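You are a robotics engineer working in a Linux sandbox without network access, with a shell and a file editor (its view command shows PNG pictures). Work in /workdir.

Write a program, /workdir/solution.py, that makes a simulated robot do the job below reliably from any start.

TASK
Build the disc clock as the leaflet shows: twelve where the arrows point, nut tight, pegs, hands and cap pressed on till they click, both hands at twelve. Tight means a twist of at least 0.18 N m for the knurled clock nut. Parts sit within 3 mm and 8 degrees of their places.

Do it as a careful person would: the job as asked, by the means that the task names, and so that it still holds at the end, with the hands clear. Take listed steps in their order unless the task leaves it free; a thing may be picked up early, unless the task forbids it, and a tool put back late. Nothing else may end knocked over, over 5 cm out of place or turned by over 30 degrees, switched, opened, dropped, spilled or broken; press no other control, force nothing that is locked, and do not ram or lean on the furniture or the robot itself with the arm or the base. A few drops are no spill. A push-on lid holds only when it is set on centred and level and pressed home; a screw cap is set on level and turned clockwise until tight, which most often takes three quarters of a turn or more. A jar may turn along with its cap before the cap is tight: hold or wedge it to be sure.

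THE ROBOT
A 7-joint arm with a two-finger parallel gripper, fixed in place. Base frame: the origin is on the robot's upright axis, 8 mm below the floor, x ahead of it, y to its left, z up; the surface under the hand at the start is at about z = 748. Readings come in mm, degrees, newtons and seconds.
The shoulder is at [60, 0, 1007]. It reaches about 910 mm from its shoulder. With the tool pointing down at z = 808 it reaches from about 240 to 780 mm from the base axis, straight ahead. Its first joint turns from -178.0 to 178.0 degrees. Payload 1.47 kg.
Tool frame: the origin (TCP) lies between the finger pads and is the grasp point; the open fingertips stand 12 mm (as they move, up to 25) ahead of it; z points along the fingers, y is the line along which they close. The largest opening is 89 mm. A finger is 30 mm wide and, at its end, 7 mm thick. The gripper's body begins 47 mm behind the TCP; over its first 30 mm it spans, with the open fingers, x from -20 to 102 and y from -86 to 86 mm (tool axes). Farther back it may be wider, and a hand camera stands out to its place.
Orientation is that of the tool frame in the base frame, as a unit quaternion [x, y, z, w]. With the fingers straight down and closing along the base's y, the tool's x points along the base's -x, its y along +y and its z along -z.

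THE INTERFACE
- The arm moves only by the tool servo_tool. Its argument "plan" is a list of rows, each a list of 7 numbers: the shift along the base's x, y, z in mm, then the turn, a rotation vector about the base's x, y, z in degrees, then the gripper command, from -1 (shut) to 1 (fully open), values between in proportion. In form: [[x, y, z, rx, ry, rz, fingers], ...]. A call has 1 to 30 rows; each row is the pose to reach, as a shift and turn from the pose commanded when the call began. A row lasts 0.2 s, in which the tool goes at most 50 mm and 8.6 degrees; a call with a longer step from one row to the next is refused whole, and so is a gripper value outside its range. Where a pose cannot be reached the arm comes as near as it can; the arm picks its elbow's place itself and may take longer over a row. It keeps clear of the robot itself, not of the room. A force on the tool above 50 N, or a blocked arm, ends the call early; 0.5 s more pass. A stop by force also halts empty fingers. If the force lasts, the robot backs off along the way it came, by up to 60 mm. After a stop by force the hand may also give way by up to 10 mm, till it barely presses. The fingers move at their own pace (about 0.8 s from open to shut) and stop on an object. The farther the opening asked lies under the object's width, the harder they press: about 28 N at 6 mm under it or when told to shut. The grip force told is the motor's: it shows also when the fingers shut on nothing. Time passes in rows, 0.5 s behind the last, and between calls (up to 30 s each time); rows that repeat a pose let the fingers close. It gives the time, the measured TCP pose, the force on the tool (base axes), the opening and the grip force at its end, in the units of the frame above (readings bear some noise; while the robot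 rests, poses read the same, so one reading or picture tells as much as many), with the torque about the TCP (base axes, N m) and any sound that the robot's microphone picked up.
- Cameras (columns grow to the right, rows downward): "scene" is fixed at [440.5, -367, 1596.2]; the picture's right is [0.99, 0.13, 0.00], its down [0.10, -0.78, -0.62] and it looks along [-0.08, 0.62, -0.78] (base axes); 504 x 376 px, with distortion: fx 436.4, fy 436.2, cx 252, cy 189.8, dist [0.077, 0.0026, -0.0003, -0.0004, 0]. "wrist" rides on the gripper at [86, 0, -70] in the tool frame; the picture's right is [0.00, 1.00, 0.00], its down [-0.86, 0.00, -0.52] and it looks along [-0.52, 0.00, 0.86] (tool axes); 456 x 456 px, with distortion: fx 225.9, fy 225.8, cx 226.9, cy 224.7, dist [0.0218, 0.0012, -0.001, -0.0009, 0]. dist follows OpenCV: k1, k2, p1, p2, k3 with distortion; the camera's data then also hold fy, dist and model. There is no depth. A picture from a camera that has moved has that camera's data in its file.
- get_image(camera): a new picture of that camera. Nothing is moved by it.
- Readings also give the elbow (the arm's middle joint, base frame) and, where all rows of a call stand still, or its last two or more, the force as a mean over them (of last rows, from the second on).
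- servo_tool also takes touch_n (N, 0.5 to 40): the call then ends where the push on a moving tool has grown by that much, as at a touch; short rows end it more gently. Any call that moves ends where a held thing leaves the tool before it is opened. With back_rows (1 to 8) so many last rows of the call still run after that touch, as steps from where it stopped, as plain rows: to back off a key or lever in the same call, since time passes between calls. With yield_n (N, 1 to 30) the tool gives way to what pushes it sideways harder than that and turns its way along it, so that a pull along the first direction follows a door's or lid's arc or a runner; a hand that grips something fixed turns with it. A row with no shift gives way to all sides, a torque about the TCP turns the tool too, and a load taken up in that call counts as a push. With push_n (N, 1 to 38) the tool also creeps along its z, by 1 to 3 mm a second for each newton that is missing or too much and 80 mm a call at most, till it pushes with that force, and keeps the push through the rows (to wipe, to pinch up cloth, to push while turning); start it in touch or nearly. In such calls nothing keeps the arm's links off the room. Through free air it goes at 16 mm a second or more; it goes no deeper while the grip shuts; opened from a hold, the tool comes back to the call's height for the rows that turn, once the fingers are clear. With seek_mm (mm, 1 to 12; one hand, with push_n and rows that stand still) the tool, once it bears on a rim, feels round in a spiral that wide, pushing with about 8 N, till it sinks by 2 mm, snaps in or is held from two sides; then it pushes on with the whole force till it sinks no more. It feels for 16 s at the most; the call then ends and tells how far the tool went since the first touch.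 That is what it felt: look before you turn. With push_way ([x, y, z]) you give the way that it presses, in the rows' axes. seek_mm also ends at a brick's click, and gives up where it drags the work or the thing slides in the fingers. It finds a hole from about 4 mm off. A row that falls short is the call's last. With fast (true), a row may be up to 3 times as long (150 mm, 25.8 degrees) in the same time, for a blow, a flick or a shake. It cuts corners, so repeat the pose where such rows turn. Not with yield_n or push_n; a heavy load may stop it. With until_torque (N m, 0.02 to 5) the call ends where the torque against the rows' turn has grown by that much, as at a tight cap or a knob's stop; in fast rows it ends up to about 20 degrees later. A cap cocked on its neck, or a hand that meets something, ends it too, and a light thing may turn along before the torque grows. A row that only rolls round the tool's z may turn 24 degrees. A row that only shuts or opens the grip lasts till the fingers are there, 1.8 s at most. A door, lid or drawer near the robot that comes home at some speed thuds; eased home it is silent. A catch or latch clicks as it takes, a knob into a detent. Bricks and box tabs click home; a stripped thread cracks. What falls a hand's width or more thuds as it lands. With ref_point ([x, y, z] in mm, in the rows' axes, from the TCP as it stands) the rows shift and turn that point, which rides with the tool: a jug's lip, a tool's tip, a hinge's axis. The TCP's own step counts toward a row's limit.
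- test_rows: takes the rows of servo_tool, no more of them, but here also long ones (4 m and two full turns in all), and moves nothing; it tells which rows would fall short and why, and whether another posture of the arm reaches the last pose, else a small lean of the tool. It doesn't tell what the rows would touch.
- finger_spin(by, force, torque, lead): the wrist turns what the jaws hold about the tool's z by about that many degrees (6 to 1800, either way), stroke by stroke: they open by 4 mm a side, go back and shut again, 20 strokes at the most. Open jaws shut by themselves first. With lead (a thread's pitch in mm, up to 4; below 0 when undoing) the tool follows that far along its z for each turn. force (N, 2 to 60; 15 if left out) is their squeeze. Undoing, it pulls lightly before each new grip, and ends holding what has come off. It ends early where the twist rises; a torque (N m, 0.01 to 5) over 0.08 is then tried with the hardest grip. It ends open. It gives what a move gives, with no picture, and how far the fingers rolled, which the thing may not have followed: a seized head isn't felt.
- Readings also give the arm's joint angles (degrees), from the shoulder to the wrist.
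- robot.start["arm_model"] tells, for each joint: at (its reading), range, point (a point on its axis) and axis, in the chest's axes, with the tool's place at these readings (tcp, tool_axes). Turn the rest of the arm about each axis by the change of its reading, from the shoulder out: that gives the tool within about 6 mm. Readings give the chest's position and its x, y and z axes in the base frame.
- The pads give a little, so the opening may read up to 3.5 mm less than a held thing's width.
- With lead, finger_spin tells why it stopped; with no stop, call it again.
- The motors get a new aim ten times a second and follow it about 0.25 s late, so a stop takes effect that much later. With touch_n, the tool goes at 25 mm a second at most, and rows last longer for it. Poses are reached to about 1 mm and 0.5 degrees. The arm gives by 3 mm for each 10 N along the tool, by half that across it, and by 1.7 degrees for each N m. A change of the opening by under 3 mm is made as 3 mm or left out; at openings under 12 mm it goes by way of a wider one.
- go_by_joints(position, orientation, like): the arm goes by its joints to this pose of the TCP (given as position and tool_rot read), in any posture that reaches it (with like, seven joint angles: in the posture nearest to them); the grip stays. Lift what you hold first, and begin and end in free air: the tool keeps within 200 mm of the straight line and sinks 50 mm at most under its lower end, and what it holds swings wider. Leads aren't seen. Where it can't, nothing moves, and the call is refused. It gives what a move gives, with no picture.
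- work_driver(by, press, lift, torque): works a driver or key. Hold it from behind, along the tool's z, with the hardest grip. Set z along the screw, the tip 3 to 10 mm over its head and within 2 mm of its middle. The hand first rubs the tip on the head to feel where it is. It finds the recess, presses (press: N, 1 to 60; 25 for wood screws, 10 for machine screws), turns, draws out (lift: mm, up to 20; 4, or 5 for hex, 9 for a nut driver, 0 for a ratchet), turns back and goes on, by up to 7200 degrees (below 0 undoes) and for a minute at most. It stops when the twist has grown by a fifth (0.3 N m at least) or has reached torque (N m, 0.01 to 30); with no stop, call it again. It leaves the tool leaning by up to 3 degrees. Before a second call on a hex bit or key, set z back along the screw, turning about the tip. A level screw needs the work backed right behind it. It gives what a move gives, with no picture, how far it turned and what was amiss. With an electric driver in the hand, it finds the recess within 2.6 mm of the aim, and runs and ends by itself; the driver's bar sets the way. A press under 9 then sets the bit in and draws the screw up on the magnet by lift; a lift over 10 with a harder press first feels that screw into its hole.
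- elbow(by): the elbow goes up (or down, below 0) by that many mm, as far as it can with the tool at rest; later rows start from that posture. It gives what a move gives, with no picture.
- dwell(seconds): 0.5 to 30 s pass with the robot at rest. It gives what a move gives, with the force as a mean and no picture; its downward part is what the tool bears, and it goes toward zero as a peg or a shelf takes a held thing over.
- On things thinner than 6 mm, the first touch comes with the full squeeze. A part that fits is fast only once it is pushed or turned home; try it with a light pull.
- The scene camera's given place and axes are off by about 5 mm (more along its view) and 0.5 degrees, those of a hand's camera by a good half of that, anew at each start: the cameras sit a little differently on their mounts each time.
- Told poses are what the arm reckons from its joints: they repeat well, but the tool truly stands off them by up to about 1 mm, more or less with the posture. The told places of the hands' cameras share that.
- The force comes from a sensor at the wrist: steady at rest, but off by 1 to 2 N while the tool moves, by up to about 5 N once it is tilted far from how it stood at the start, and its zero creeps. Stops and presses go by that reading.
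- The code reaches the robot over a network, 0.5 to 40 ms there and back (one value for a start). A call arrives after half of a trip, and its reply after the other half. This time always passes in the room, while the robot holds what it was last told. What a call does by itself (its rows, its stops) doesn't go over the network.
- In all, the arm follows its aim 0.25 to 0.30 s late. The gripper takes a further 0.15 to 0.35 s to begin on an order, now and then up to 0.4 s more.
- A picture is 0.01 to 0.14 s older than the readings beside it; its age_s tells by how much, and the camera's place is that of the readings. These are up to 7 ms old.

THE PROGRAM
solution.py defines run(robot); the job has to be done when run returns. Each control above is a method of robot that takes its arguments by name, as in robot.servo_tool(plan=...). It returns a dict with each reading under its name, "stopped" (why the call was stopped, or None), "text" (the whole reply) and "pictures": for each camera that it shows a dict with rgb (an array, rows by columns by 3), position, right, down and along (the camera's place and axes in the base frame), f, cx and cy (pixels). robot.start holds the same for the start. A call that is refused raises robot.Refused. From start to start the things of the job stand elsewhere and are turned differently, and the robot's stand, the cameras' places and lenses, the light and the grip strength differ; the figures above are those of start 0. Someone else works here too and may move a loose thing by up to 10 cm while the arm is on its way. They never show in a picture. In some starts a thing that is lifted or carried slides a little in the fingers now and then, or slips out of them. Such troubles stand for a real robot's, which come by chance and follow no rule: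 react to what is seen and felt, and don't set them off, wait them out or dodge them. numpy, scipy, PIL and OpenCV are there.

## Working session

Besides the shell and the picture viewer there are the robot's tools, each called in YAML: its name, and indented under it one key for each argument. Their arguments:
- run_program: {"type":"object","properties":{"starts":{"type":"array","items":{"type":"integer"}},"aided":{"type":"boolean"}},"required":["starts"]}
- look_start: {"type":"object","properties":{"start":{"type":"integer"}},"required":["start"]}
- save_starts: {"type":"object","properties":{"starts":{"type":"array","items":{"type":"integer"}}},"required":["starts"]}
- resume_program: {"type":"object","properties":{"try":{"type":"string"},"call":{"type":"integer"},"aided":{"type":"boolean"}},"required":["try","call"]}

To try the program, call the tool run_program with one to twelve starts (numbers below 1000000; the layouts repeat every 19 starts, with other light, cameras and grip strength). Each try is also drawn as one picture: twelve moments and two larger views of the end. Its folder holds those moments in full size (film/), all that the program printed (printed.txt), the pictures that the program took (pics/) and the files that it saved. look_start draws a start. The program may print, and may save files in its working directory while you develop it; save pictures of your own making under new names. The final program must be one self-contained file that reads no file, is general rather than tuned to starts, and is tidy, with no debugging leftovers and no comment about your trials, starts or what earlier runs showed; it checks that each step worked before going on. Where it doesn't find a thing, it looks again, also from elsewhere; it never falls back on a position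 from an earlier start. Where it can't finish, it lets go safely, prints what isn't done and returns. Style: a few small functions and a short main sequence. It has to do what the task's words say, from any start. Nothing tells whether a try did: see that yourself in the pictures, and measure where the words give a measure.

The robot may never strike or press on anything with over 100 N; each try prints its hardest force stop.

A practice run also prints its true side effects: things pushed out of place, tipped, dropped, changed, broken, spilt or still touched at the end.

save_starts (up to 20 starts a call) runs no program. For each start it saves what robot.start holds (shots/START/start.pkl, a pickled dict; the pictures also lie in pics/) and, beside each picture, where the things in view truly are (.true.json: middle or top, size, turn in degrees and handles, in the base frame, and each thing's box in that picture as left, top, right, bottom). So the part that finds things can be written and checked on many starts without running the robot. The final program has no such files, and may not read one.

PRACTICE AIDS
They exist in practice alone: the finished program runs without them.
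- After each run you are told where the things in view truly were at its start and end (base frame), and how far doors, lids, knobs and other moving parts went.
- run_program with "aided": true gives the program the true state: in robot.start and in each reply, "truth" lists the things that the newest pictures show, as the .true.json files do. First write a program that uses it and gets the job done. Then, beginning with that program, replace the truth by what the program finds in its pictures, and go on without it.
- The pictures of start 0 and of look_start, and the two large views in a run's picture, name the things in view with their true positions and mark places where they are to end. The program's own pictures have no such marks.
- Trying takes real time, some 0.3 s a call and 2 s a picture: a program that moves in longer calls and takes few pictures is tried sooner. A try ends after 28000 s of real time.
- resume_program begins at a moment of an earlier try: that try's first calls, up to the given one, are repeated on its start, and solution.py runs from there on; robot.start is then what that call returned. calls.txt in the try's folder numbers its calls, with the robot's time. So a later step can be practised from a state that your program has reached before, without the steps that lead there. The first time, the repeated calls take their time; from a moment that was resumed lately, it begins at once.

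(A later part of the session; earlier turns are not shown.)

```bash
cd /workdir && wc -l src/*.py && cat src/10_geometry.py src/20_kit.py src/30_vision.py
```

```text
  100 src/10_geometry.py
   61 src/20_kit.py
  192 src/30_vision.py
   77 src/35_finding.py
  121 src/40_arm.py
  196 src/50_bench.py
  162 src/60_grasp.py
  255 src/70_steps.py
 1164 total
"""Builds the disc clock: face, centre disc, nut, red pegs, brown pegs, hour hand, minute hand, cap.

Lengths are in mm and angles in degrees. A pose is a 4 x 4 matrix. A part's frame has its origin at
the foot of its axis, z up that axis and, for the face and the hands, x toward twelve.
"""
from dataclasses import dataclass
from functools import lru_cache
from itertools import chain, combinations, product

import cv2
import numpy as np
from numpy.linalg import inv, norm
from scipy import ndimage
from scipy.spatial.transform import Rotation

UP = np.array([0.0, 0.0, 1.0])


class Trouble(Exception):
    """A step did not work out."""


# ---------------------------------------------------------------- geometry

def pose(at=(0, 0, 0), turn=(0, 0, 0)):
    result = np.eye(4)
    result[:3, :3] = cv2.Rodrigues(np.radians(np.array(turn, float)))[0]
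    result[:3, 3] = at
    return result


def shifted(x=0, y=0, z=0):
    return pose((x, y, z))


def turned(x=0, y=0, z=0):
    return pose(turn=(x, y, z))


def placed(frame, at):
    """The frame's orientation at another position."""
    result = frame.copy()
    result[:3, 3] = at
    return result


def spun(frame, *turn):
    """The frame turned where it stands, by a rotation vector in base axes."""
    return placed(turned(*turn) @ frame, frame[:3, 3])


def apply(frame, points):
    return np.asarray(points, float) @ frame[:3, :3].T + frame[:3, 3]


def step_between(start, end):
    """Shift and rotation vector, in base axes, that lead from one pose to another."""
    turn = Rotation.from_matrix(end[:3, :3] @ start[:3, :3].T).as_rotvec(degrees=True)
    return np.r_[end[:3, 3] - start[:3, 3], turn]


def bearing(vector):
    return np.degrees(np.arctan2(vector[1], vector[0]))


def apart(first, second):
    """The level distance between points."""
    return norm(first[..., :2] - second[..., :2], axis=-1)


def tilt_of(frame):
    return np.degrees(np.arccos(np.clip(frame[2, 2], -1, 1)))


def wrapped(angle):
    return (angle + 180) % 360 - 180


def lattice(xs, ys, zs):
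    return np.stack(np.meshgrid(xs, ys, zs), -1).reshape(-1, 3).astype(float)


def circle(radius, z, count=24):
    angles = np.linspace(0, 2 * np.pi, count, endpoint=False)
    return np.c_[radius * np.cos(angles), radius * np.sin(angles), np.full(count, z)]


def lathe(*rings):
    return np.vstack([circle(radius, z) for radius, z in rings])


def block(length, width, height):
    return lattice([-length / 2, length / 2], [-width / 2, width / 2], [0, height])


def blade(stations, heights):
    """A shape that is mirrored about y = 0, from (x, half width) pairs."""
    return np.vstack([lattice(x, [-half, half], heights) for x, half in stations])


# ---------------------------------------------------------------- the kit

@dataclass(eq=False)
class Shape:
    name: str
    colour: str
    pieces: list            # convex pieces, each given by its corners
    radius: float = 0       # of the round side that the fingers hold
    band: tuple = (0, 0)    # from where to where that side reaches along the axis
    length: float = 0       # of a hand, from its axis to its point

    def __post_init__(self):
        self.corners = np.vstack(self.pieces)
        self.height = self.corners[:, 2].max()
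        self.middle = np.mean(self.band) * UP
        self.points = np.vstack(np.linspace(self.corners, self.middle, 6, endpoint=False))


@dataclass(eq=False)
class Part:
    shape: Shape
    pose: np.ndarray
    match: float = 1        # how well it agrees with the pictures

    @property
    def middle(self):
        return apply(self.pose, self.shape.middle)

    @property
    def lowest(self):
        """The point under the middle that is level with the lowest corner."""
        return np.r_[self.middle[:2], apply(self.pose, self.shape.corners)[:, 2].min()]


STEM, HUB = lathe((3.5, 0), (4, 0.7), (4, 6)), lathe((7.9, 0), (7.9, 5.8), (6.9, 7))
RED_PEG = Shape("red peg", "red", [STEM, lathe((10, 6), (10, 16.5), (8.6, 18))], 10, (6, 17))
BROWN_PEG = Shape("brown peg", "brown", [STEM, lathe((7, 6), (7, 16.5), (5.6, 18))], 7, (6, 17))
DISC = Shape("centre disc", "brown", [lathe((25.2, 0), (25.2, 5), (24.2, 6))], 25, (0, 6))
NUT = Shape("nut", "brass", [lathe((12.6, 0), (12.6, 7.5), (12, 8))], 13, (0, 8))
CAP = Shape("cap", "brass", [lathe((6.4, 0), (6.4, 7.3), (5.6, 9.1), (3.9, 10))], 6.5, (0, 8))
HOUR_HAND = Shape("hour hand", "blue", [HUB, blade([(0, 6.3), (39, 4.1), (48, 0)], [1, 3.3])], 8, (0, 7), 48)
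MINUTE_HAND = Shape("minute hand", "green", [HUB, blade([(0, 4.9), (62, 3.3), (70, 0)], [0.6, 3.4])], 8, (0, 7), 70)
SMALL_PARTS = {DISC: 1, NUT: 1, RED_PEG: 4, BROWN_PEG: 8, HOUR_HAND: 1, MINUTE_HAND: 1, CAP: 1}

FACE = Shape("face", "wood", [np.vstack([circle(100, 0, 90), circle(100, 15, 90)])], 100, (0, 15))
DIAL = Shape("dial", "dark", [circle(4.7, 0) + hole for hole in circle(83, FACE.height, 12)])
HOLE = Shape("hole", "dark", [circle(4.7, 0)])
RAILS = Shape("face's rest", "wood", [block(124, 108, 25)])
JIG = Shape("jig", "wood", [block(150, 150, 30)])
MOVEMENT = Shape("movement", "dark", [block(55, 55, 38), lathe((4, 38), (4, 60)), lathe((2, 60), (2, 81))])
ARROWS = Shape("arrows", "light", [blade(outline, 38) + [0, side, 0] for side in (-17.2, 17.2) for outline in
                                   ([(-16.5, 2.8), (9, 2.8)], [(6.5, 7.8), (22.5, 0)])])
PEG_BOARD = Shape("peg board", "wood", [block(146, 196, 12)])
TRAY = Shape("tray", "wood", [block(115, 195, 6)])
POSTS = Shape("tray's posts", "wood", [block(6, 8, 14) + place for place in lattice([-4, -30.5], [-26, -72], 0)]
              + [circle(radius, 14) + [x, y, 0] for x, y, radius in ((27, 65, 14), (-36, 65, 9), (-36, 18, 5.8))])
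KEEP_OUT = Shape("room left to the leaflet and to the things beside the kit", "light",
                 [block(300, 1400, height) + [150 + behind, 0, 0] for behind, height in ((155, 70), (180, 140), (205, 300))]
                 + [block(600, 300, height) - [0, 150 + beside, 0] for beside, height in ((485, 55), (545, 200))])


# ---------------------------------------------------------------- seeing

@dataclass
class Camera:
    mount: np.ndarray       # the true camera frame within the told one
    wood: np.ndarray        # the chroma that the kit's wood has in this light


class View:
    """A wrist picture, with where it was taken from."""

    def __init__(self, camera, picture, fingers=()):
        self.camera, self.lens = camera, picture
        self.rgb = cv2.GaussianBlur(picture["rgb"].astype(np.float32), (0, 0), 0.7)
        self.told = pose(picture["position"])
        self.told[:3, :3] = np.transpose([picture["right"], picture["down"], picture["along"]])
        self.chroma = -np.diff(np.log(self.rgb + 4))
        self.maps = {}
        self.open = np.pad(np.ones(np.subtract(self.rgb.shape[:2], 6), np.float32), 3)
        for finger in fingers:
            outline = cv2.convexHull(self.pixels(finger).astype(np.int32))
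            cv2.fillConvexPoly(self.open, outline, 0)

    @property
    def frame(self):
        return self.told @ self.camera.mount

    def pixels(self, points):
        lens, local = self.lens, apply(inv(self.frame), points)
        x, y = np.moveaxis(local[..., :2] / np.maximum(local[..., 2:], 10), -1, 0)
        k1, k2, p1, p2, k3 = lens["dist"]
        r = np.minimum(x * x + y * y, 4)
        gain = 1 + r * (k1 + r * (k2 + r * k3))
        return np.stack([lens["f"] * (x * gain + 2 * p1 * x * y + p2 * (r + 2 * x * x)) + lens["cx"],
                         lens["fy"] * (y * gain + 2 * p2 * x * y + p1 * (r + 2 * y * y)) + lens["cy"]], -1)

    def likeness(self, colour):
        """A map from -1 to 1 that is positive where the picture has that colour."""
        if colour not in self.maps:
            self.maps[colour] = np.clip(self.measure(colour), -1, 1).astype(np.float32)
        return self.maps[colour]

    def measure(self, colour):
        if colour in ("dark", "light"):
            kind = cv2.MORPH_BLACKHAT if colour == "dark" else cv2.MORPH_TOPHAT
            return cv2.morphologyEx(np.log(self.rgb[..., 1] + 4), kind, np.ones((23, 23))) / 0.2 - 2
        red, yellow = np.moveaxis(self.chroma - self.camera.wood, -1, 0)
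        ruddy = red - 0.6 * yellow      # zero for wood and for grey things, lit or shaded
        if colour == "brown":
            other = ndimage.binary_opening((ruddy > 0.42) | (yellow < -0.5), iterations=2)
            return np.where(ndimage.binary_dilation(other, iterations=4), -1, (ruddy - 0.085) / 0.07)
        return {"red": (ruddy - 0.38) / 0.2,
                "green": np.minimum(-ruddy - 0.2, -red - 0.25) / 0.15,
                "blue": (-yellow - 0.48) / 0.12,
                "brass": (yellow - 0.3) / 0.15,
                "wood": np.minimum(yellow + 0.15, 0.2 - abs(ruddy)) / 0.1}[colour]

    def shows(self, colour, points):
        """The likeness at these points in space; 0 where they are out of sight."""
        return sample(self.likeness(colour) * self.open, self.pixels(points))


def sample(image, pixels):
    grid = pixels.astype(np.float32)
    if grid.ndim == 2:
        return cv2.remap(image, grid[None], None, cv2.INTER_LINEAR)[0]
    return cv2.remap(image, grid, None, cv2.INTER_LINEAR)


def level_grid(centre, half, pitch):
    steps = np.arange(-half, half + pitch / 2, pitch)
    return lattice(steps, steps, 0).reshape(len(steps), -1, 3) + centre


def outline(shape, where, view):
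    """Points in space on the shape's silhouette, and its outward normals in the picture."""
    hulls = []
    for piece in shape.pieces:
        corners = apply(where, piece)
        pixels = view.pixels(corners)
        order = cv2.convexHull(pixels.astype(np.float32), returnPoints=False)[:, 0]
        order = np.r_[order, order[0]]
        edges = np.diff(pixels[order], axis=0)
        lengths = norm(edges, axis=1) + 1e-9
        normals = edges[:, ::-1] * [1, -1] / lengths[:, None]
        run = np.r_[0, np.cumsum(lengths)]
        marks = np.arange(0, run[-1], max(2, run[-1] / 150))
        points = np.transpose([np.interp(marks, run, axis) for axis in corners[order].T])
        hulls.append((points, normals[np.searchsorted(run, marks, "right") - 1],
                      normals, (normals * pixels[order[:-1]]).sum(1)))
    points, normals = (np.vstack([hull[k] for hull in hulls]) for k in (0, 1))
    just_outside = view.pixels(points) + normals
    keep = sample(view.open, just_outside) > 0.99
    for _, _, sides, offsets in hulls:
        keep &= (just_outside @ sides.T - offsets).max(1) > 0
    return points[keep], normals[keep]


def edge_offsets(view, colour, pixels, normals, reach):
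    """How far along each normal the colour ends, in pixels, and how clearly it does."""
    steps = np.arange(-reach - 2, reach + 2.1, 0.5)
    profile = sample(view.likeness(colour), pixels[:, None] + steps[:, None] * normals[:, None])
    total = np.cumsum(profile, 1)
    clarity = np.clip(np.minimum(total.max(1), total.max(1) - total[:, -1]) / 2, 0, 1)
    rough = steps[total.argmax(1)] + 0.25
    across = rough[:, None] + np.arange(-2.25, 2.3, 0.5)
    colours = sample(view.rgb, pixels[:, None] + across[..., None] * normals[:, None])
    contrast = colours[:, :1] - colours[:, -1:]
    cover = ((colours - colours[:, -1:]) * contrast).sum(2) / ((contrast ** 2).sum(2) + 1e-6)
    return rough + np.clip(np.clip(cover, 0, 1).sum(1) / 2 - 2.5, -1, 1), clarity


def edge_equations(shape, where, view, reach, visible):
    """Silhouette points, how fast each crosses its edge as it moves, its offset and its clarity."""
    points, normals = outline(shape, where, view)
    if visible:
        keep = visible(points, view.frame[:3, 3])
        points, normals = points[keep], normals[keep]
    if not len(points):
        return points, points, np.zeros(0), np.zeros(0)
    pixels = view.pixels(points[:, None] + np.vstack([np.zeros(3), 0.1 * np.eye(3)]))
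    slopes = ((pixels[:, 1:] - pixels[:, :1]) * normals[:, None]).sum(2) / 0.1
    return (points, slopes) + edge_offsets(view, shape.colour, pixels[:, 0], normals, reach)


def motion_rows(frame, points, slopes):
    """How the edges move with a small shift and turn along the frame's axes."""
    slopes = slopes @ frame[:3, :3]
    return np.c_[slopes, np.radians(np.cross(apply(inv(frame), points), slopes))]


def fit(shape, where, views, loose, reaches=(6, 4, 3, 2, 2), axes=np.eye(4), pivot=None, visible=None, calibrate=False):
    """Moves a shape till its silhouette lies on the pictures' edges; gives the pose and the share that does.

    loose tells how far the first guess may be off along and about the axes. With calibrate, the camera's
    seat on its mount is solved for as well.
    """
    stiffness = 1 / np.maximum(np.r_[loose, np.multiply(calibrate, [4, 4, 4, 0.5, 0.5, 0.5])], 1e-4) ** 2
    moved, match = np.zeros(12), 0
    for reach in reaches:
        hinge = placed(axes, apply(where, shape.middle if pivot is None else pivot))
        found = [edge_equations(shape, where, view, reach, visible) for view in views]
        rows = np.vstack([np.c_[motion_rows(hinge, *edges[:2]), -motion_rows(view.frame, *edges[:2])]
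                          for view, edges in zip(views, found)])
        offsets, clarity = (np.concatenate([edges[k] for edges in found]) for k in (2, 3))
        if len(offsets) < 8:
            return where, 0
        change = np.zeros(12)
        for scale in (reach, reach / 2, reach / 4):
            weighted = rows.T * clarity / (1 + ((offsets - rows @ change) / scale) ** 2)
            change = np.linalg.solve(weighted @ rows + np.diag(stiffness), weighted @ offsets - stiffness * moved)
        moved += change
        where = hinge @ pose(change[:3], change[3:6]) @ inv(hinge) @ where
        if calibrate:
            views[0].camera.mount = views[0].camera.mount @ pose(change[6:9], change[9:])
        match = np.mean(clarity * np.exp(-(offsets - rows @ change) ** 2))
    return where, match


def patches(mask, grid):
    """The connected patches of a mask over a level grid, each as its points."""
    labels, _ = ndimage.label(mask)
    return [grid[window][labels[window] == k + 1] for k, window in enumerate(ndimage.find_objects(labels))]


def wooden_things(views, centre):
    """Middle, sides (the shorter first) and the shorter side's bearing of every large wooden patch."""
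    grid = level_grid(centre, 800, 2)
    for view in views:
        wood = ndimage.binary_opening(view.shows("wood", grid) > 0, iterations=2)
        for patch in patches(wood, grid):
            middle, sides, angle = cv2.minAreaRect(patch[:, :2].astype(np.float32))
            if min(sides) > 80:
                yield np.r_[middle, centre[2]], np.sort(sides), angle + 90 * (sides[0] > sides[1]), view


def best_fit(shape, guesses, views, loose, reaches):
    fits = [fit(shape, guess, views, loose, reaches) for guess in guesses]
    return max(fits, key=lambda result: result[1], default=(None, 0))


def toward_twelve(face, views):
    """Turns the face's frame so that x points at the widest of its four numerals."""
    def ink(frame, patch):
        return np.mean([np.maximum(view.shows("dark", apply(frame, patch)), 0) for view in views])

    frames = [face @ turned(z=angle) for angle in range(0, 360, 30)]
    numeral = lattice(range(46, 66), range(-10, 11), FACE.height)
    first = max(range(3), key=lambda k: sum(ink(frame, numeral) for frame in frames[k::3]))
    return max(frames[first::3], key=lambda frame: ink(frame, lattice(range(42, 70), range(-15, 16), FACE.height)))
```

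```bash
cd /workdir && cat src/35_finding.py src/40_arm.py
```

```text
class Relief:
    """How high things stand over each square millimetre of the table."""

    def __init__(self, things, centre):
        self.origin, self.table = centre[:2] - 1000, centre[2]
        self.heights = np.full((2000, 2000), self.table, np.float32)
        pieces = [apply(thing.pose, piece) for thing in things for piece in thing.shape.pieces]
        for piece in sorted(pieces, key=lambda corners: corners[:, 2].max()):
            hull = cv2.convexHull(np.rint(piece[:, :2] - self.origin).astype(np.int32))
            cv2.fillConvexPoly(self.heights, hull, piece[:, 2].max())

    def under(self, points):
        cells = np.clip(np.rint(points[..., :2] - self.origin).astype(int), 0, len(self.heights) - 1)
        return self.heights[cells[..., 1], cells[..., 0]]

    def gap(self, points):
        return (points[..., 2] - self.under(points)).min()

    def in_sight(self, points, eye):
        rays = (eye - points) / (eye - points)[..., 2:]
        return np.all([points[..., 2] + rise > self.under(points + rise * rays) for rise in (3, 6, 10, 20, 35)], 0)


def attitudes(shape, heading):
    """The ways in which a part may have come to rest, upright first."""
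    if shape.length:
        return [turned(z=heading) @ turned(x=roll) for roll in (0, 45, -45, 135, -135, 180)]
    tilts = [35] if shape in (DISC, NUT) else [60, 120]
    tipped = [turned(z=yaw + tilt / 2) @ turned(y=tilt) for tilt in tilts for yaw in range(0, 360, 60)]
    return [turned()] + tipped + [turned(y=180)] * (len(tilts) > 1)


def plausibility(shape, where, relief):
    """Favours a pose that rests on something, and that stands or lies square."""
    points, tilt = apply(where, shape.points), tilt_of(where)
    supports = np.unique(relief.under(points))
    if tilt < 15:
        supports = np.r_[supports, supports[supports > relief.table + 10] - shape.band[0]]
    return 0.04 * (abs(wrapped(4 * tilt)) < 0.1) + 0.04 * (tilt < 0.1 and not shape.length) - 0.03 * abs(points[:, 2].min() - supports).min()


def recognise(shape, middle, heading, views, relief):
    """The part that lies about there, in the pose that matches the pictures best."""
    def refined(attitude, middle, loose, reaches=(4, 3, 2, 2)):
        where, match = fit(shape, placed(attitude, middle) @ pose(-shape.middle), views, loose, reaches, visible=relief.in_sight)
        return Part(shape, where, match + plausibility(shape, where, relief))

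    fits = [refined(attitude, middle, [9, 9, 6, 15, 15, 15], (12, 8, 5, 3, 2)) for attitude in attitudes(shape, heading)]
    for part in fits[:1] + sorted(fits[1:], key=lambda part: -part.match)[:4]:
        hinge = np.cross(UP, part.pose[:3, 2]) + 1e-9
        square = turned(*hinge / norm(hinge) * -wrapped(4 * tilt_of(part.pose)) / 4) @ part.pose
        fits += [refined(square, part.middle, [4, 4, 4, 0, 0, 20]), refined(part.pose, part.middle, [4, 4, 4, 20, 20, 20])]
    return max(fits, key=lambda part: part.match)


def find_parts(views, relief, centre, half, built=()):
    """The loose parts that the pictures show round a place."""
    grid = level_grid(centre, half + 40, 1)
    grid[..., 2] = relief.under(grid) + 8
    wanted = (abs(grid - centre)[..., :2].max(2) < half) & (grid[..., 2] < relief.table + 58)
    for part in built:
        wanted &= apart(grid, part.middle) > part.shape.radius + 4
    sights = [(view, view.pixels(grid), relief.in_sight(grid, eye) * (100 / norm(grid - eye, axis=2)) ** 6)
              for view in views for eye in [view.frame[:3, 3]]]
    for colour in dict.fromkeys(shape.colour for shape in SMALL_PARTS):
        votes = sum(sample(view.likeness(colour) * view.open, pixels) * weight for view, pixels, weight in sights)
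        room = ndimage.distance_transform_edt(ndimage.binary_fill_holes(votes > 0))
        while (room * wanted).max() > 3.5:
            cell = np.unravel_index((room * wanted).argmax(), room.shape)
            spot, distance = grid[cell], apart(grid, grid[cell])
            shape = min((shape for shape in SMALL_PARTS if shape.colour == colour), key=lambda shape: abs(0.9 * shape.radius - room[cell]))
            if room[cell] >= room[distance < 3].max():
                heading = bearing(grid[(room > 0) & (distance < 40)].mean(0) - spot)
                yield recognise(shape, spot, heading, views, relief)
            room[distance < shape.radius + shape.length + 5] = 0


# ---------------------------------------------------------------- the arm

WIDEST = 89
ELBOW_ROOM = 65                                     # how far the elbow may go behind the shoulder
AIM_STEPS = np.array([1, 1, 1, 0.5, 0.5, 0.5])      # the arm takes its aim in such steps


def tip_of(opening):
    """How far the fingertips stand ahead of the TCP."""
    return np.sqrt(55 ** 2 - (opening / 2 - 9) ** 2) - 30


def pointing(yaw, lean=0):
    """Fingers down, the camera on the side given by yaw; lean swings the fingers toward that side."""
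    return turned(z=yaw) @ turned(y=-lean) @ turned(x=180)


class Arm:
    def __init__(self, robot):
        self.robot, self.reading, self.opening, self.clicks = robot, robot.start, WIDEST, 0
        self.model = {key: np.array(value) for key, value in robot.start["arm_model"].items()}
        points = np.vstack([self.model["point"], self.model["tcp"]]) + robot.start["chest position"]
        self.shoulder, self.links = points[0], np.diff(points, axis=0)

    @property
    def pose(self):
        return pose(self.reading["position"], Rotation.from_quat(self.reading["tool_rot"]).as_rotvec(degrees=True))

    @property
    def joints(self):
        return np.array(self.reading["joint angles"])

    def chain(self, joints):
        """The joints' places and axes, and the tool's pose."""
        turn, points, axes = np.eye(3), [self.shoulder], []
        for axis, link, angle in zip(self.model["axis"], self.links, np.radians(joints - self.model["at"])):
            axes.append(turn @ axis)
            turn = turn @ cv2.Rodrigues(axis * angle)[0]
            points.append(points[-1] + turn @ link)
        tool = pose(points.pop())
        tool[:3, :3] = turn @ self.model["tool_axes"].T
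        return np.array(points), np.array(axes), tool

    def solve(self, target, joints, margin=15):
        """A posture near the given one, and with the same third joint, that reaches the target; or None."""
        low, high = (self.model["range"] + [margin, -margin]).T
        errors = []
        while len(errors) < 6 or errors[-1] < 0.9 * errors[-3]:
            points, axes, tool = self.chain(joints)
            error = np.r_[(target - tool)[:3, 3] / 300, cv2.Rodrigues(target[:3, :3] @ tool[:3, :3].T)[0][:, 0]]
            errors.append(norm(error))
            if errors[-1] < 0.002:
                return joints
            slopes = np.vstack([np.cross(axes, tool[:3, 3] - points).T / 300, axes.T]) * (np.arange(7) != 2)
            step = np.degrees(slopes.T @ np.linalg.solve(slopes @ slopes.T + 0.001 * np.eye(6), error))
            joints = np.clip(joints + step / max(1, abs(step).max() / 30), low, high)
        return None

    def posture(self, target):
        """A handy posture that reaches the target, or None. A level hand needs the wrist, or the elbow too, turned out."""
        outward = self.outward(apply(target, -250 * UP))
        across = np.sin(np.radians(bearing(target[:, 2]) - outward)) * norm(target[:2, 2])
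        for elbow in (0, 30, 50)[:3 if abs(across) > 0.5 else 1]:
            elbow *= np.sign(across)
            guess = np.array([outward - elbow, 35, elbow, 115, 80 * across, 50 + 40 * abs(across), 0])
            rest = inv(self.chain(guess)[2]) @ target
            guess[6] = np.clip(bearing([rest[0, 0] + rest[1, 1], rest[1, 0] - rest[0, 1]]), -150, 150)
            joints = self.solve(target, guess)
            if joints is not None and abs(joints[4]) < 115 and self.chain(joints)[0][3, 0] > self.shoulder[0] - ELBOW_ROOM:
                return joints
        return None

    def outward(self, point):
        return bearing(point - self.shoulder)

    def call(self, control, **arguments):
        try:
            self.reading = getattr(self.robot, control)(**arguments)
        except self.robot.Refused as refusal:
            raise Trouble(f"the arm refused a move: {refusal}") from refusal
        self.clicks += "heard: snap" in self.reading["text"]
        return self.reading["stopped"]

    def move(self, *targets, opening=None, step=40, rest=0, **options):
        """Goes straight through the targets, the jaws along to the opening (or one for each); tells why it stopped."""
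        start = self.pose
        path = [(start, self.opening)]
        for target, width in zip(targets, np.broadcast_to(self.opening if opening is None else opening, len(targets))):
            origin, before = path[-1]
            way = step_between(origin, target)
            count = int(max(norm(way[:3]) / step, norm(way[3:]) / 7)) + 1
            path += [(pose(way[:3] * share) @ spun(origin, *way[3:] * share), before + (width - before) * share)
                     for share in np.arange(1, count + 1) / count]
        plan = np.array([[*step_between(start, target), 2 * width / WIDEST - 1] for target, width in path[1:] + path[-1:] * rest])
        plan[:, :6] = np.round(plan[:, :6] / AIM_STEPS) * AIM_STEPS
        self.opening, stopped = path[-1][1], None
        while len(plan) and not stopped:
            stopped = self.call("servo_tool", plan=plan[:30].tolist(), **options)
            plan = plan[30:] - np.r_[plan[:30][-1, :6], 0]
        return stopped

    def jump(self, target, joints):
        """Goes by the joints; where that is refused, leads the tool along the same way."""
        try:
            return self.call("go_by_joints", position=target[:3, 3].tolist(), like=joints.tolist(),
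                             orientation=Rotation.from_matrix(target[:3, :3]).as_quat().tolist())
        except Trouble:
            return self.move(*[self.chain(between)[2] for between in np.linspace(self.joints, joints, 16)[1:-1]], target, step=25, rest=3)

    def grip(self, opening):
        self.move(self.pose, opening=opening, rest=2)
        return self.reading["width"]

    def push(self, *forces):
        """Presses straight down with each force in turn till something clicks, then eases off."""
        clicks = self.clicks
        for force in (*forces, 1):
            if self.clicks == clicks or force == 1:
                self.move(self.pose, rest=6, push_n=force, push_way=[0, 0, -1], yield_n=1)
```

```bash
cd /workdir && cat src/50_bench.py src/60_grasp.py
```

```text
@lru_cache(maxsize=None)
def gripper(inner, outer, margin):
    """Points on the gripper, a margin off its sides, while the jaws go between two openings."""
    tip, near, far, points = tip_of(inner), inner / 2, outer / 2, []
    for back, front, inside, outside, low, high, pitch in (
            (-15, 15, near, far + 7, tip - 12, tip, 2), (-15, 15, near, far + 13, tip - 39, tip - 12, 3.5),
            (-16, 16, near, far + 32, tip - 55, tip - 39, 6), (-16, 16, 0, min(far + 50, 88), -80, tip - 55, 8),
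            (-24, 24, 0, 52, -77, -47, 8), (-38, 38, 0, 52, -150, -77, 12), (-57, -33, 0, 18, -122, -81, 8),
            (25, 107, 0, 15, -102, -60, 8), (-44, 44, 0, 56, -380, -150, 20)):
        least, most = np.array([[back - margin, inside, low], [front + margin, outside + margin, high]])
        box = lattice(*[np.linspace(start, end, int((end - start) / pitch) + 2) for start, end in zip(least, most)])
        skin = box[((box == least) | (box == most)).any(1)]
        points += [skin, skin * [1, -1, 1]]
    return np.vstack(points)


def viewpoint(point, attitude, distance, slant):
    """The tool pose from which the camera sees the point so far off, at that slant to the fingers."""
    sight = distance * np.array([-np.sin(np.radians(slant)), 0, np.cos(np.radians(slant))])
    return placed(attitude, point) @ pose(-sight - [86, 0, -70])


class Bench:
    """The arm, and what is known of the things round it."""

    def __init__(self, robot):
        self.arm, self.camera = Arm(robot), Camera(np.eye(4), np.array([0.13, 0.25]))
        self.jig = pose(self.arm.shoulder + [340, 50, -260])    # the middle of the reach, until the jig is found
        self.fixtures, self.loose, self.built = [], [], []
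        self.face = self.held = None                            # a held part's pose is in the tool frame

    def relief(self, without=()):
        things = [self.face, *self.fixtures, *self.loose, *self.built]
        return Relief([thing for thing in things if thing and thing not in without], self.jig[:3, 3])

    def reaches(self, tool):
        return self.arm.posture(tool) is not None

    def route(self, target, body):
        """The lowest way to a pose that passes over everything: how far to rise, the postures, how far to come down."""
        arm, relief, posture = self.arm, self.relief(), self.arm.posture(target)
        if posture is None:
            raise Trouble("a pose is out of reach")
        ends = [[(lift, arm.solve(shifted(z=lift) @ end, joints, margin)) for lift in (0, 25, 50, 80, 120, 170)]
                for end, joints, margin in ((arm.pose, arm.joints, -15), (target, posture, 10))]
        ends = sorted(product(*ends), key=lambda pair: pair[0][0] + pair[1][0])
        drawn_in = [np.r_[joints[0], -10, 0, 130, 0, 55, joints[6]] for joints in (arm.joints, posture)]
        for detour, ((rise, first), (fall, last)) in product(([], drawn_in), ends):
            postures = [first, *detour, last]
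            if first is not None and last is not None and all(
                    relief.gap(apply(arm.chain(joints)[2], body)) > 10
                    for joints in np.vstack(np.linspace(postures[:-1], postures[1:], 40))):
                return rise, postures[1:], fall
        raise Trouble("there is no free way")

    def travel(self, target, opening=None):
        arm, width = self.arm, round(self.arm.reading["width"])
        body = gripper(*sorted([width, width if opening is None else opening]), 10)
        if self.held:
            body = np.vstack([body, apply(self.held.pose, self.held.shape.points)])
        rise, (*detour, last), fall = self.route(target, body)
        if rise:
            self.expect_free(arm.move(shifted(z=rise) @ arm.pose, step=20))
        if opening not in (None, arm.opening):
            arm.grip(opening)
        for joints in detour:
            self.expect_free(arm.jump(arm.chain(joints)[2], joints))
        self.expect_free(arm.jump(shifted(z=fall) @ target, last))
        if fall:
            self.expect_free(arm.move(target, step=20, rest=2))

    def expect_free(self, stopped):
        if self.held and (self.arm.reading["width"] < 1.5 or "left the tool" in (stopped or "")):
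            name, self.held = self.held.shape.name, None
            raise Trouble(f"the {name} slipped out")
        if stopped and "left the tool" not in stopped:
            raise Trouble(stopped)

    def look(self):
        """A picture from where the hand is, with the fingers blanked out."""
        half, tip = self.arm.reading["width"] / 2, tip_of(self.arm.reading["width"])
        finger = np.vstack([lattice([-16, 16], [half, half + 7], tip), lattice([-16, 16], [half, half + 45], -45)])
        hidden = [finger, finger * [1, -1, 1], lattice([-20, 24], [-60, 60], [-47, -70])]
        picture = self.arm.robot.get_image(camera="wrist")["pictures"]["wrist"]
        return View(self.camera, picture, [apply(self.arm.pose, piece) for piece in hidden])

    def look_from(self, tools):
        views = []
        for tool in tools:
            self.travel(tool, WIDEST)
            views.append(self.look())
        return views

    def vantage(self, relief, point, side, sights):
        """The first free pose in reach that shows the point from that side of the arm, or None."""
        outward = self.arm.outward(point)
        for (distance, slant), lean in product(sights, (0, 12, 24)):
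            tool = viewpoint(point, pointing(outward, lean) @ turned(z=-side), distance, slant)
            if (relief.gap(apply(tool, gripper(WIDEST, WIDEST, 10))) > 13
                    and relief.in_sight(point, apply(tool, [86, 0, -70])) and self.reaches(tool)):
                return tool
        return None

    def look_round(self, point, sights=((160, 42), (190, 38), (230, 30))):
        """Close pictures of a point from three sides."""
        relief = self.relief()
        point = np.r_[point[:2], np.clip(relief.under(point), point[2], point[2] + 12)]
        tools = {side: self.vantage(relief, point, side, sights) for side in range(-140, 141, 20)}
        sides = [side for side, tool in tools.items() if tool is not None]
        if len(sides) < 3:
            raise Trouble("a place cannot be seen")
        trio = max(combinations(sides, 3), key=lambda trio: min(np.diff([*trio, trio[0] + 360]).min(), 100)
                   - sum(abs(side) / 100 + tools[side][2, 3] / 5 for side in trio))
        return self.look_from([tools[side] for side in trio[::-1 if self.arm.joints[6] < 0 else 1]])

    def take_stock(self, views, centre, half):
        """Replaces what was known of the loose parts round a place by what the pictures show."""
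        found = find_parts(views, self.relief(self.loose), centre, half, self.built)
        found = [part for part in found if part.match > 0.5]
        self.loose = found + [part for part in self.loose if apart(part.middle, centre) > half - 5
                              and all(apart(part.middle, other.middle) > 8 for other in found)]

    def scan(self, wide=False):
        """Looks over the table for loose parts."""
        relief = self.relief()
        spots = lattice([-150, -20, 110], range(-440, 300, 145), 0) if wide else lattice([-110, 70], [0, -190, -380], 0)
        spots = [np.r_[spot[:2], relief.under(spot)] for spot in apply(self.jig, spots)]
        tools = [self.vantage(relief, spot, 0, [(230, 15), (260, 25)]) for spot in spots]
        self.take_stock(self.look_from([tool for tool in tools if tool is not None]), np.mean(spots, 0), 520 if wide else 380)

    def examine(self, part):
        """Takes a close look at a loose part and its neighbours; gives the part as it is now."""
        self.take_stock(self.look_round(apply(part.pose, part.shape.middle + [part.shape.length / 4, 0, 0])), part.middle, 45)
        found = [other for other in self.loose if other.shape is part.shape and apart(other.middle, part.middle) < 22]
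        if not found:
            raise Trouble(f"the {part.shape.name} is not where it was")
        return min(found, key=lambda other: apart(other.middle, part.middle))


# ---------------------------------------------------------------- finding the kit

def find_face(bench, views):
    """Finds the face, and from its ring of holes the camera's true seat and the colour of the wood."""
    guesses = [best_fit(DIAL, [pose(middle, (0, 0, yaw)) for yaw in (0, 10, 20)], [view], [20, 20, 30, 0, 0, 10], (8, 6, 4, 3, 2))
               for middle, sides, _, view in wooden_things(views, bench.jig[:3, 3] + 20 * UP) if abs(sides - 205).max() < 30]
    face, match = max(guesses, key=lambda guess: guess[1], default=(None, 0))
    if match < 0.3:
        raise Trouble("the face is not in sight")
    middle, outward = apply(face, FACE.height * UP), bench.arm.outward(face[:3, 3])
    close = bench.look_from(filter(bench.reaches, [
        viewpoint(middle, pointing(outward + side, lean), 215, 20)
        for side, lean in ((-120, 0), (-40, 0), (40, 0), (120, 0), (90, 30), (0, -15), (0, 40))]))
    face, match = fit(DIAL, face, close + views, [20, 20, 30, 0, 0, 10], (12, 10, 8, 5, 3, 2, 2), calibrate=True)
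    if match < 0.6:
        raise Trouble("the pictures of the face do not agree")
    patch = apply(face, lattice(range(-60, 61, 3), range(-60, 61, 3), FACE.height))
    bench.camera.wood = np.median([np.median(sample(view.chroma, view.pixels(patch)), 0) for view in close], 0)
    for view in views:
        view.maps.clear()
    return toward_twelve(face, close)


def find_fixtures(bench, views, table):
    """Finds jig, peg board and tray, and turns the jig's frame the way its arrows point."""
    things = list(wooden_things(views, np.r_[bench.jig[:2, 3], table + 12]))
    for shape in (JIG, PEG_BOARD, TRAY):
        guesses = [pose([*middle[:2], table], (0, 0, yaw)) for middle, sides, yaw, _ in things
                   if abs(sides - np.ptp(shape.corners, axis=0)[:2]).max() < 28]
        where, match = best_fit(shape, guesses, views, [20, 20, 0, 0, 0, 10], (8, 5, 3, 2))
        if match < 0.3:
            raise Trouble(f"the {shape.name} is not in sight")
        bench.fixtures.append(Part(shape, where))
    jig, board, tray = bench.fixtures
    bench.jig = jig.pose
    bench.fixtures.append(Part(MOVEMENT, jig.pose))
    close = bench.look_from([viewpoint(apply(part.pose, 30 * UP), pointing(bench.arm.outward(part.middle) + side, lean), 200, 22)
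                             for part, side, lean in ((jig, -80, 0), (jig, 80, 0), (board, 0, 12), (tray, 0, 24))])
    for part in (jig, board, tray):
        part.pose, _ = fit(part.shape, part.pose, close, [5, 5, 2, 0, 0, 3])
    arrows, match = best_fit(ARROWS, [jig.pose @ turned(z=yaw) for yaw in (0, 90, 180, 270)], close[:2], [3, 3, 3, 0, 0, 2], (5, 3, 2, 2))
    if match < 0.4:
        raise Trouble("the arrows cannot be made out")
    bench.jig = placed(arrows, [*jig.pose[:2, 3], table])
    posts = tray.pose @ turned(z=180 * (tray.pose[:, 0] @ arrows[:, 0] < 0))
    bench.fixtures += [Part(POSTS, posts), Part(KEEP_OUT, bench.jig), Part(RAILS, bench.face.pose @ shifted(z=-RAILS.height))]


def survey(bench, attempt):
    bench.fixtures, bench.face, bench.camera.mount = [], None, np.eye(4)
    views = bench.look_from([pose(bench.arm.shoulder, (0, 0, yaw + 12 * attempt * (-1) ** attempt)) @ shifted(360, 0, 125)
                             @ pointing(0, 25) for yaw in (-25, 15, 55)])
    bench.face = Part(FACE, find_face(bench, views))
    find_fixtures(bench, views, bench.face.pose[2, 3] - RAILS.height)
    bench.scan()


# ---------------------------------------------------------------- taking and setting down

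HOVER = 32
UPRIGHT = 8         # a part tilted less than this is taken to stand
OVERTURNED = 110    # a part tilted further than this cannot be stood up in one move


@dataclass
class Grasp:
    tool: np.ndarray
    width: int
    opening: int
    score: float


def best_grasp(part, relief, yaw, lean, exact):
    """The best grip with the tool turned that way. An exact one leaves the part's foot free."""
    shape, tool = part.shape, placed(pointing(yaw, lean), part.middle)
    across = apply(inv(tool) @ part.pose, shape.corners)[:, 1]
    width = round(np.ptp(across))
    tip, span = tip_of(width), 0 if exact else shape.length
    tool = tool @ shifted(0, (across.max() + across.min()) / 2, -tip)
    sides, rises = np.arange(-15 - span, 15.1 + span, 1.5), np.arange(-7, 14, 0.5)
    shifts = apply(turned(z=yaw), lattice(sides, 0, rises)).reshape(len(sides), -1, 3)
    axis, length = (apply(inv(tool), apply(part.pose, line) - shifts[:, :, None]) for line in
                    (np.outer(np.linspace(*shape.band, 12), UP), np.linspace([0, 0, 2], [span, 0, 2], 20)))
    hold, on_blade = (np.clip(np.minimum(15 - abs(line[..., 0]), tip - line[..., 2]) / 4, 0, 1).mean(2) for line in (axis, length))
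    if span:
        hold = np.maximum(hold * (abs(part.pose[2, 2]) > 0.9), 3 * on_blade)
    if exact:
        pads = apply(inv(part.pose), apply(tool, lattice([-15, 15], 0, tip)) + shifts[:, :, None])
        hold *= pads[..., 2].min(2) > shape.band[0] + 0.9
    elif tilt_of(part.pose) > OVERTURNED and not span:
        hold *= sides[:, None] > 8
    options = []
    for slack, margin, merit in ((12, 4, 0.45), (8, 2.5, 0.3), (5, 1.2, 0)):
        body = apply(tool, gripper(width if exact else width // 3, width + slack, margin))
        gaps = np.array([[relief.gap(body + shift)] for shift in shifts[:, 0]]) + rises - rises[0]
        scores = np.where((gaps > 0.9) & (hold > 0.3), hold + merit - abs(sides[:, None]) / 150 - abs(lean) / 60, -np.inf)
        options.append(Grasp(pose(shifts.reshape(-1, 3)[scores.argmax()]) @ tool, width, width + slack, scores.max()))
    return max(options, key=lambda grasp: grasp.score)


def grasps(bench, part, exact, leans):
    """The free grips on a part that the arm reaches, the best first."""
    relief, found, tilted = bench.relief([part]), [], np.sin(np.radians(tilt_of(part.pose)))
    heading = bearing(part.pose[:, 0 if part.shape.length else 2])
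    any_way = not part.shape.length and not (exact and tilted > 0.02)
    for turn, lean in product(range(0, 360, 15 if any_way else 180), {sign * lean for lean in leans for sign in (1, -1)}):
        grasp = best_grasp(part, relief, heading + turn, lean, exact)
        grasp.score -= 0.5 * tilted * abs(np.sin(np.radians(2 * turn)))
        grasp.score -= abs(wrapped(heading + turn - bench.arm.outward(part.middle))) / 2000
        found.append(grasp)
    return (grasp for grasp in sorted(found, key=lambda grasp: -grasp.score)
            if grasp.score > -np.inf and bench.reaches(shifted(z=HOVER + 8) @ grasp.tool))


def way_down(bench, relief, part, grasp, places, any_yaw=True, drop=0):
    """The first of the places, turned as suits the arm, where the gripped part can be let go, or None."""
    def awkwardness(place):
        tool = place @ grip
        front = place[:, 0] if part.shape.length else place[:, 2] if 5 < tilt_of(place) < 175 else tool[:, 0]
        return (abs(apart(apply(tool, -300 * UP), bench.arm.shoulder) - 420) / 200
                - front @ turned(z=bench.arm.outward(tool[:3, 3]))[:, 0])

    grip, body = inv(part.pose) @ grasp.tool, gripper(grasp.width, grasp.width + 7, 1.5)
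    for place in places:
        for option in sorted((spun(place, 0, 0, yaw) for yaw in range(0, 360 if any_yaw else 1, 10)), key=awkwardness):
            gap = relief.gap(apply(option @ grip, body))
            option = shifted(z=np.clip(1 - gap, 0, drop)) @ option
            if gap > -drop and all(bench.reaches(shifted(z=lift) @ option @ grip) for lift in (0, 60)):
                return option
    return None


def pick(bench, part, grasp):
    arm = bench.arm
    bench.travel(shifted(z=HOVER) @ grasp.tool, WIDEST)
    seen, match = fit(part.shape, part.pose, [bench.look()], [3, 3, 0, 0, 0, 5], visible=bench.relief([part]).in_sight)
    if match < 0.3 or apart(apply(seen, part.shape.middle), part.middle) > 2.5:
        raise Trouble(f"the {part.shape.name} has moved")
    arm.grip(grasp.opening)
    if arm.move(grasp.tool, step=4, rest=1, touch_n=5) and arm.pose[2, 3] > grasp.tool[2, 3] + 2:
        raise Trouble(f"the fingers met something beside the {part.shape.name}")
    if arm.grip(0) < 2:
        arm.grip(grasp.opening)
        raise Trouble(f"the fingers missed the {part.shape.name}")
    held = inv(arm.pose) @ part.pose
    held[1, 3] = (inv(grasp.tool) @ part.pose)[1, 3]
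    bench.held = Part(part.shape, held)
    bench.loose.remove(part)


def let_go(bench):
    """Opens the fingers a little; gives the part as it then stands."""
    part = Part(bench.held.shape, bench.arm.pose @ bench.held.pose)
    bench.arm.grip(min(round(bench.arm.reading["width"]) + 8, WIDEST))
    bench.held = None
    bench.loose.append(part)
    return part


def set_down(bench, place):
    tool = place @ inv(bench.held.pose)
    bench.travel(shifted(z=12) @ tool)
    bench.arm.move(shifted(z=-3) @ tool, step=1, touch_n=3)
    bench.expect_free(None)
    return let_go(bench)


def free_spots(bench, part, reserved=()):
    """Places on the table with room all round, those near the part first."""
    relief = Relief([*reserved, bench.face, *bench.fixtures, *bench.loose], bench.jig[:3, 3])
    spots = apply(bench.jig, lattice(range(-110, 111, 10), range(-430, 250, 10), 0))
    relief.heights = cv2.distanceTransform(np.uint8(relief.heights < relief.table + 1), cv2.DIST_L2, 5)
    merit = (np.minimum(relief.under(spots), 50 + part.shape.length) - apart(spots, part.middle) / 50
             - np.maximum(apart(spots, bench.arm.shoulder) - 580, 0) / 3)
    return spots[np.argsort(-merit)[:24:4]]


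def standing_places(bench):
    """Places on the face and on its red pegs, which are high enough for the hand to lie level beside them."""
    relief, sides = bench.relief(), sorted(range(0, 360, 15), key=lambda side: abs(wrapped(side - FREE_SIDE)))
    places = [bench.face.pose @ turned(z=side) @ shifted(62, 0, FACE.height) for side in sides[:14]]
    return ([place for place in places if relief.gap(apply(place, circle(12, 1))) > 0]
            + [part.pose @ shifted(z=RED_PEG.height) for part in bench.built[::-1] if part.shape is RED_PEG])


def ways_to_stand(bench, part):
    places = standing_places(bench)
    return ((grasp, places, 0) for grasp in grasps(bench, part, True, (0, 4, 8, 15, 25)))


def ways_to_park(bench, part, spots, turn, leans=(0, 10, 20)):
    """Grips and places that bring a part to free table, turned toward upright by so many degrees."""
    for grasp in grasps(bench, part, False, leans):
        hinge = np.cross(part.pose[:3, 2], UP) + 0.01 * grasp.tool[:3, 1]
        resting = Part(part.shape, spun(part.pose, *hinge / norm(hinge) * turn))
        yield grasp, [pose(spot - resting.lowest) @ resting.pose for spot in spots], 13


def rearrange(bench, part, reserved=()):
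    """Stands a peg or the cap up if one move does that; else brings the part to where there is room."""
    relief, tilt, spots = bench.relief([part]), tilt_of(part.pose), free_spots(bench, part, reserved)
    if reserved or tilt < 1:
        better = []
    elif part.shape.length and tilt > OVERTURNED:
        better = ways_to_park(bench, part, spots, 114, [33])
    elif part.shape.length or part.shape.radius > 10:
        better = ways_to_park(bench, part, spots, min(tilt, 30))
    elif tilt > OVERTURNED:
        better = ways_to_park(bench, part, spots, tilt - 100)
    else:
        better = ways_to_stand(bench, part)
    for grasp, places, drop in chain(better, ways_to_park(bench, part, spots, 0)):
        place = way_down(bench, relief, part, grasp, places, drop=drop)
        if place is not None:
            pick(bench, part, grasp)
            return set_down(bench, place)
    raise Trouble(f"the {part.shape.name} cannot be taken where it lies")
```

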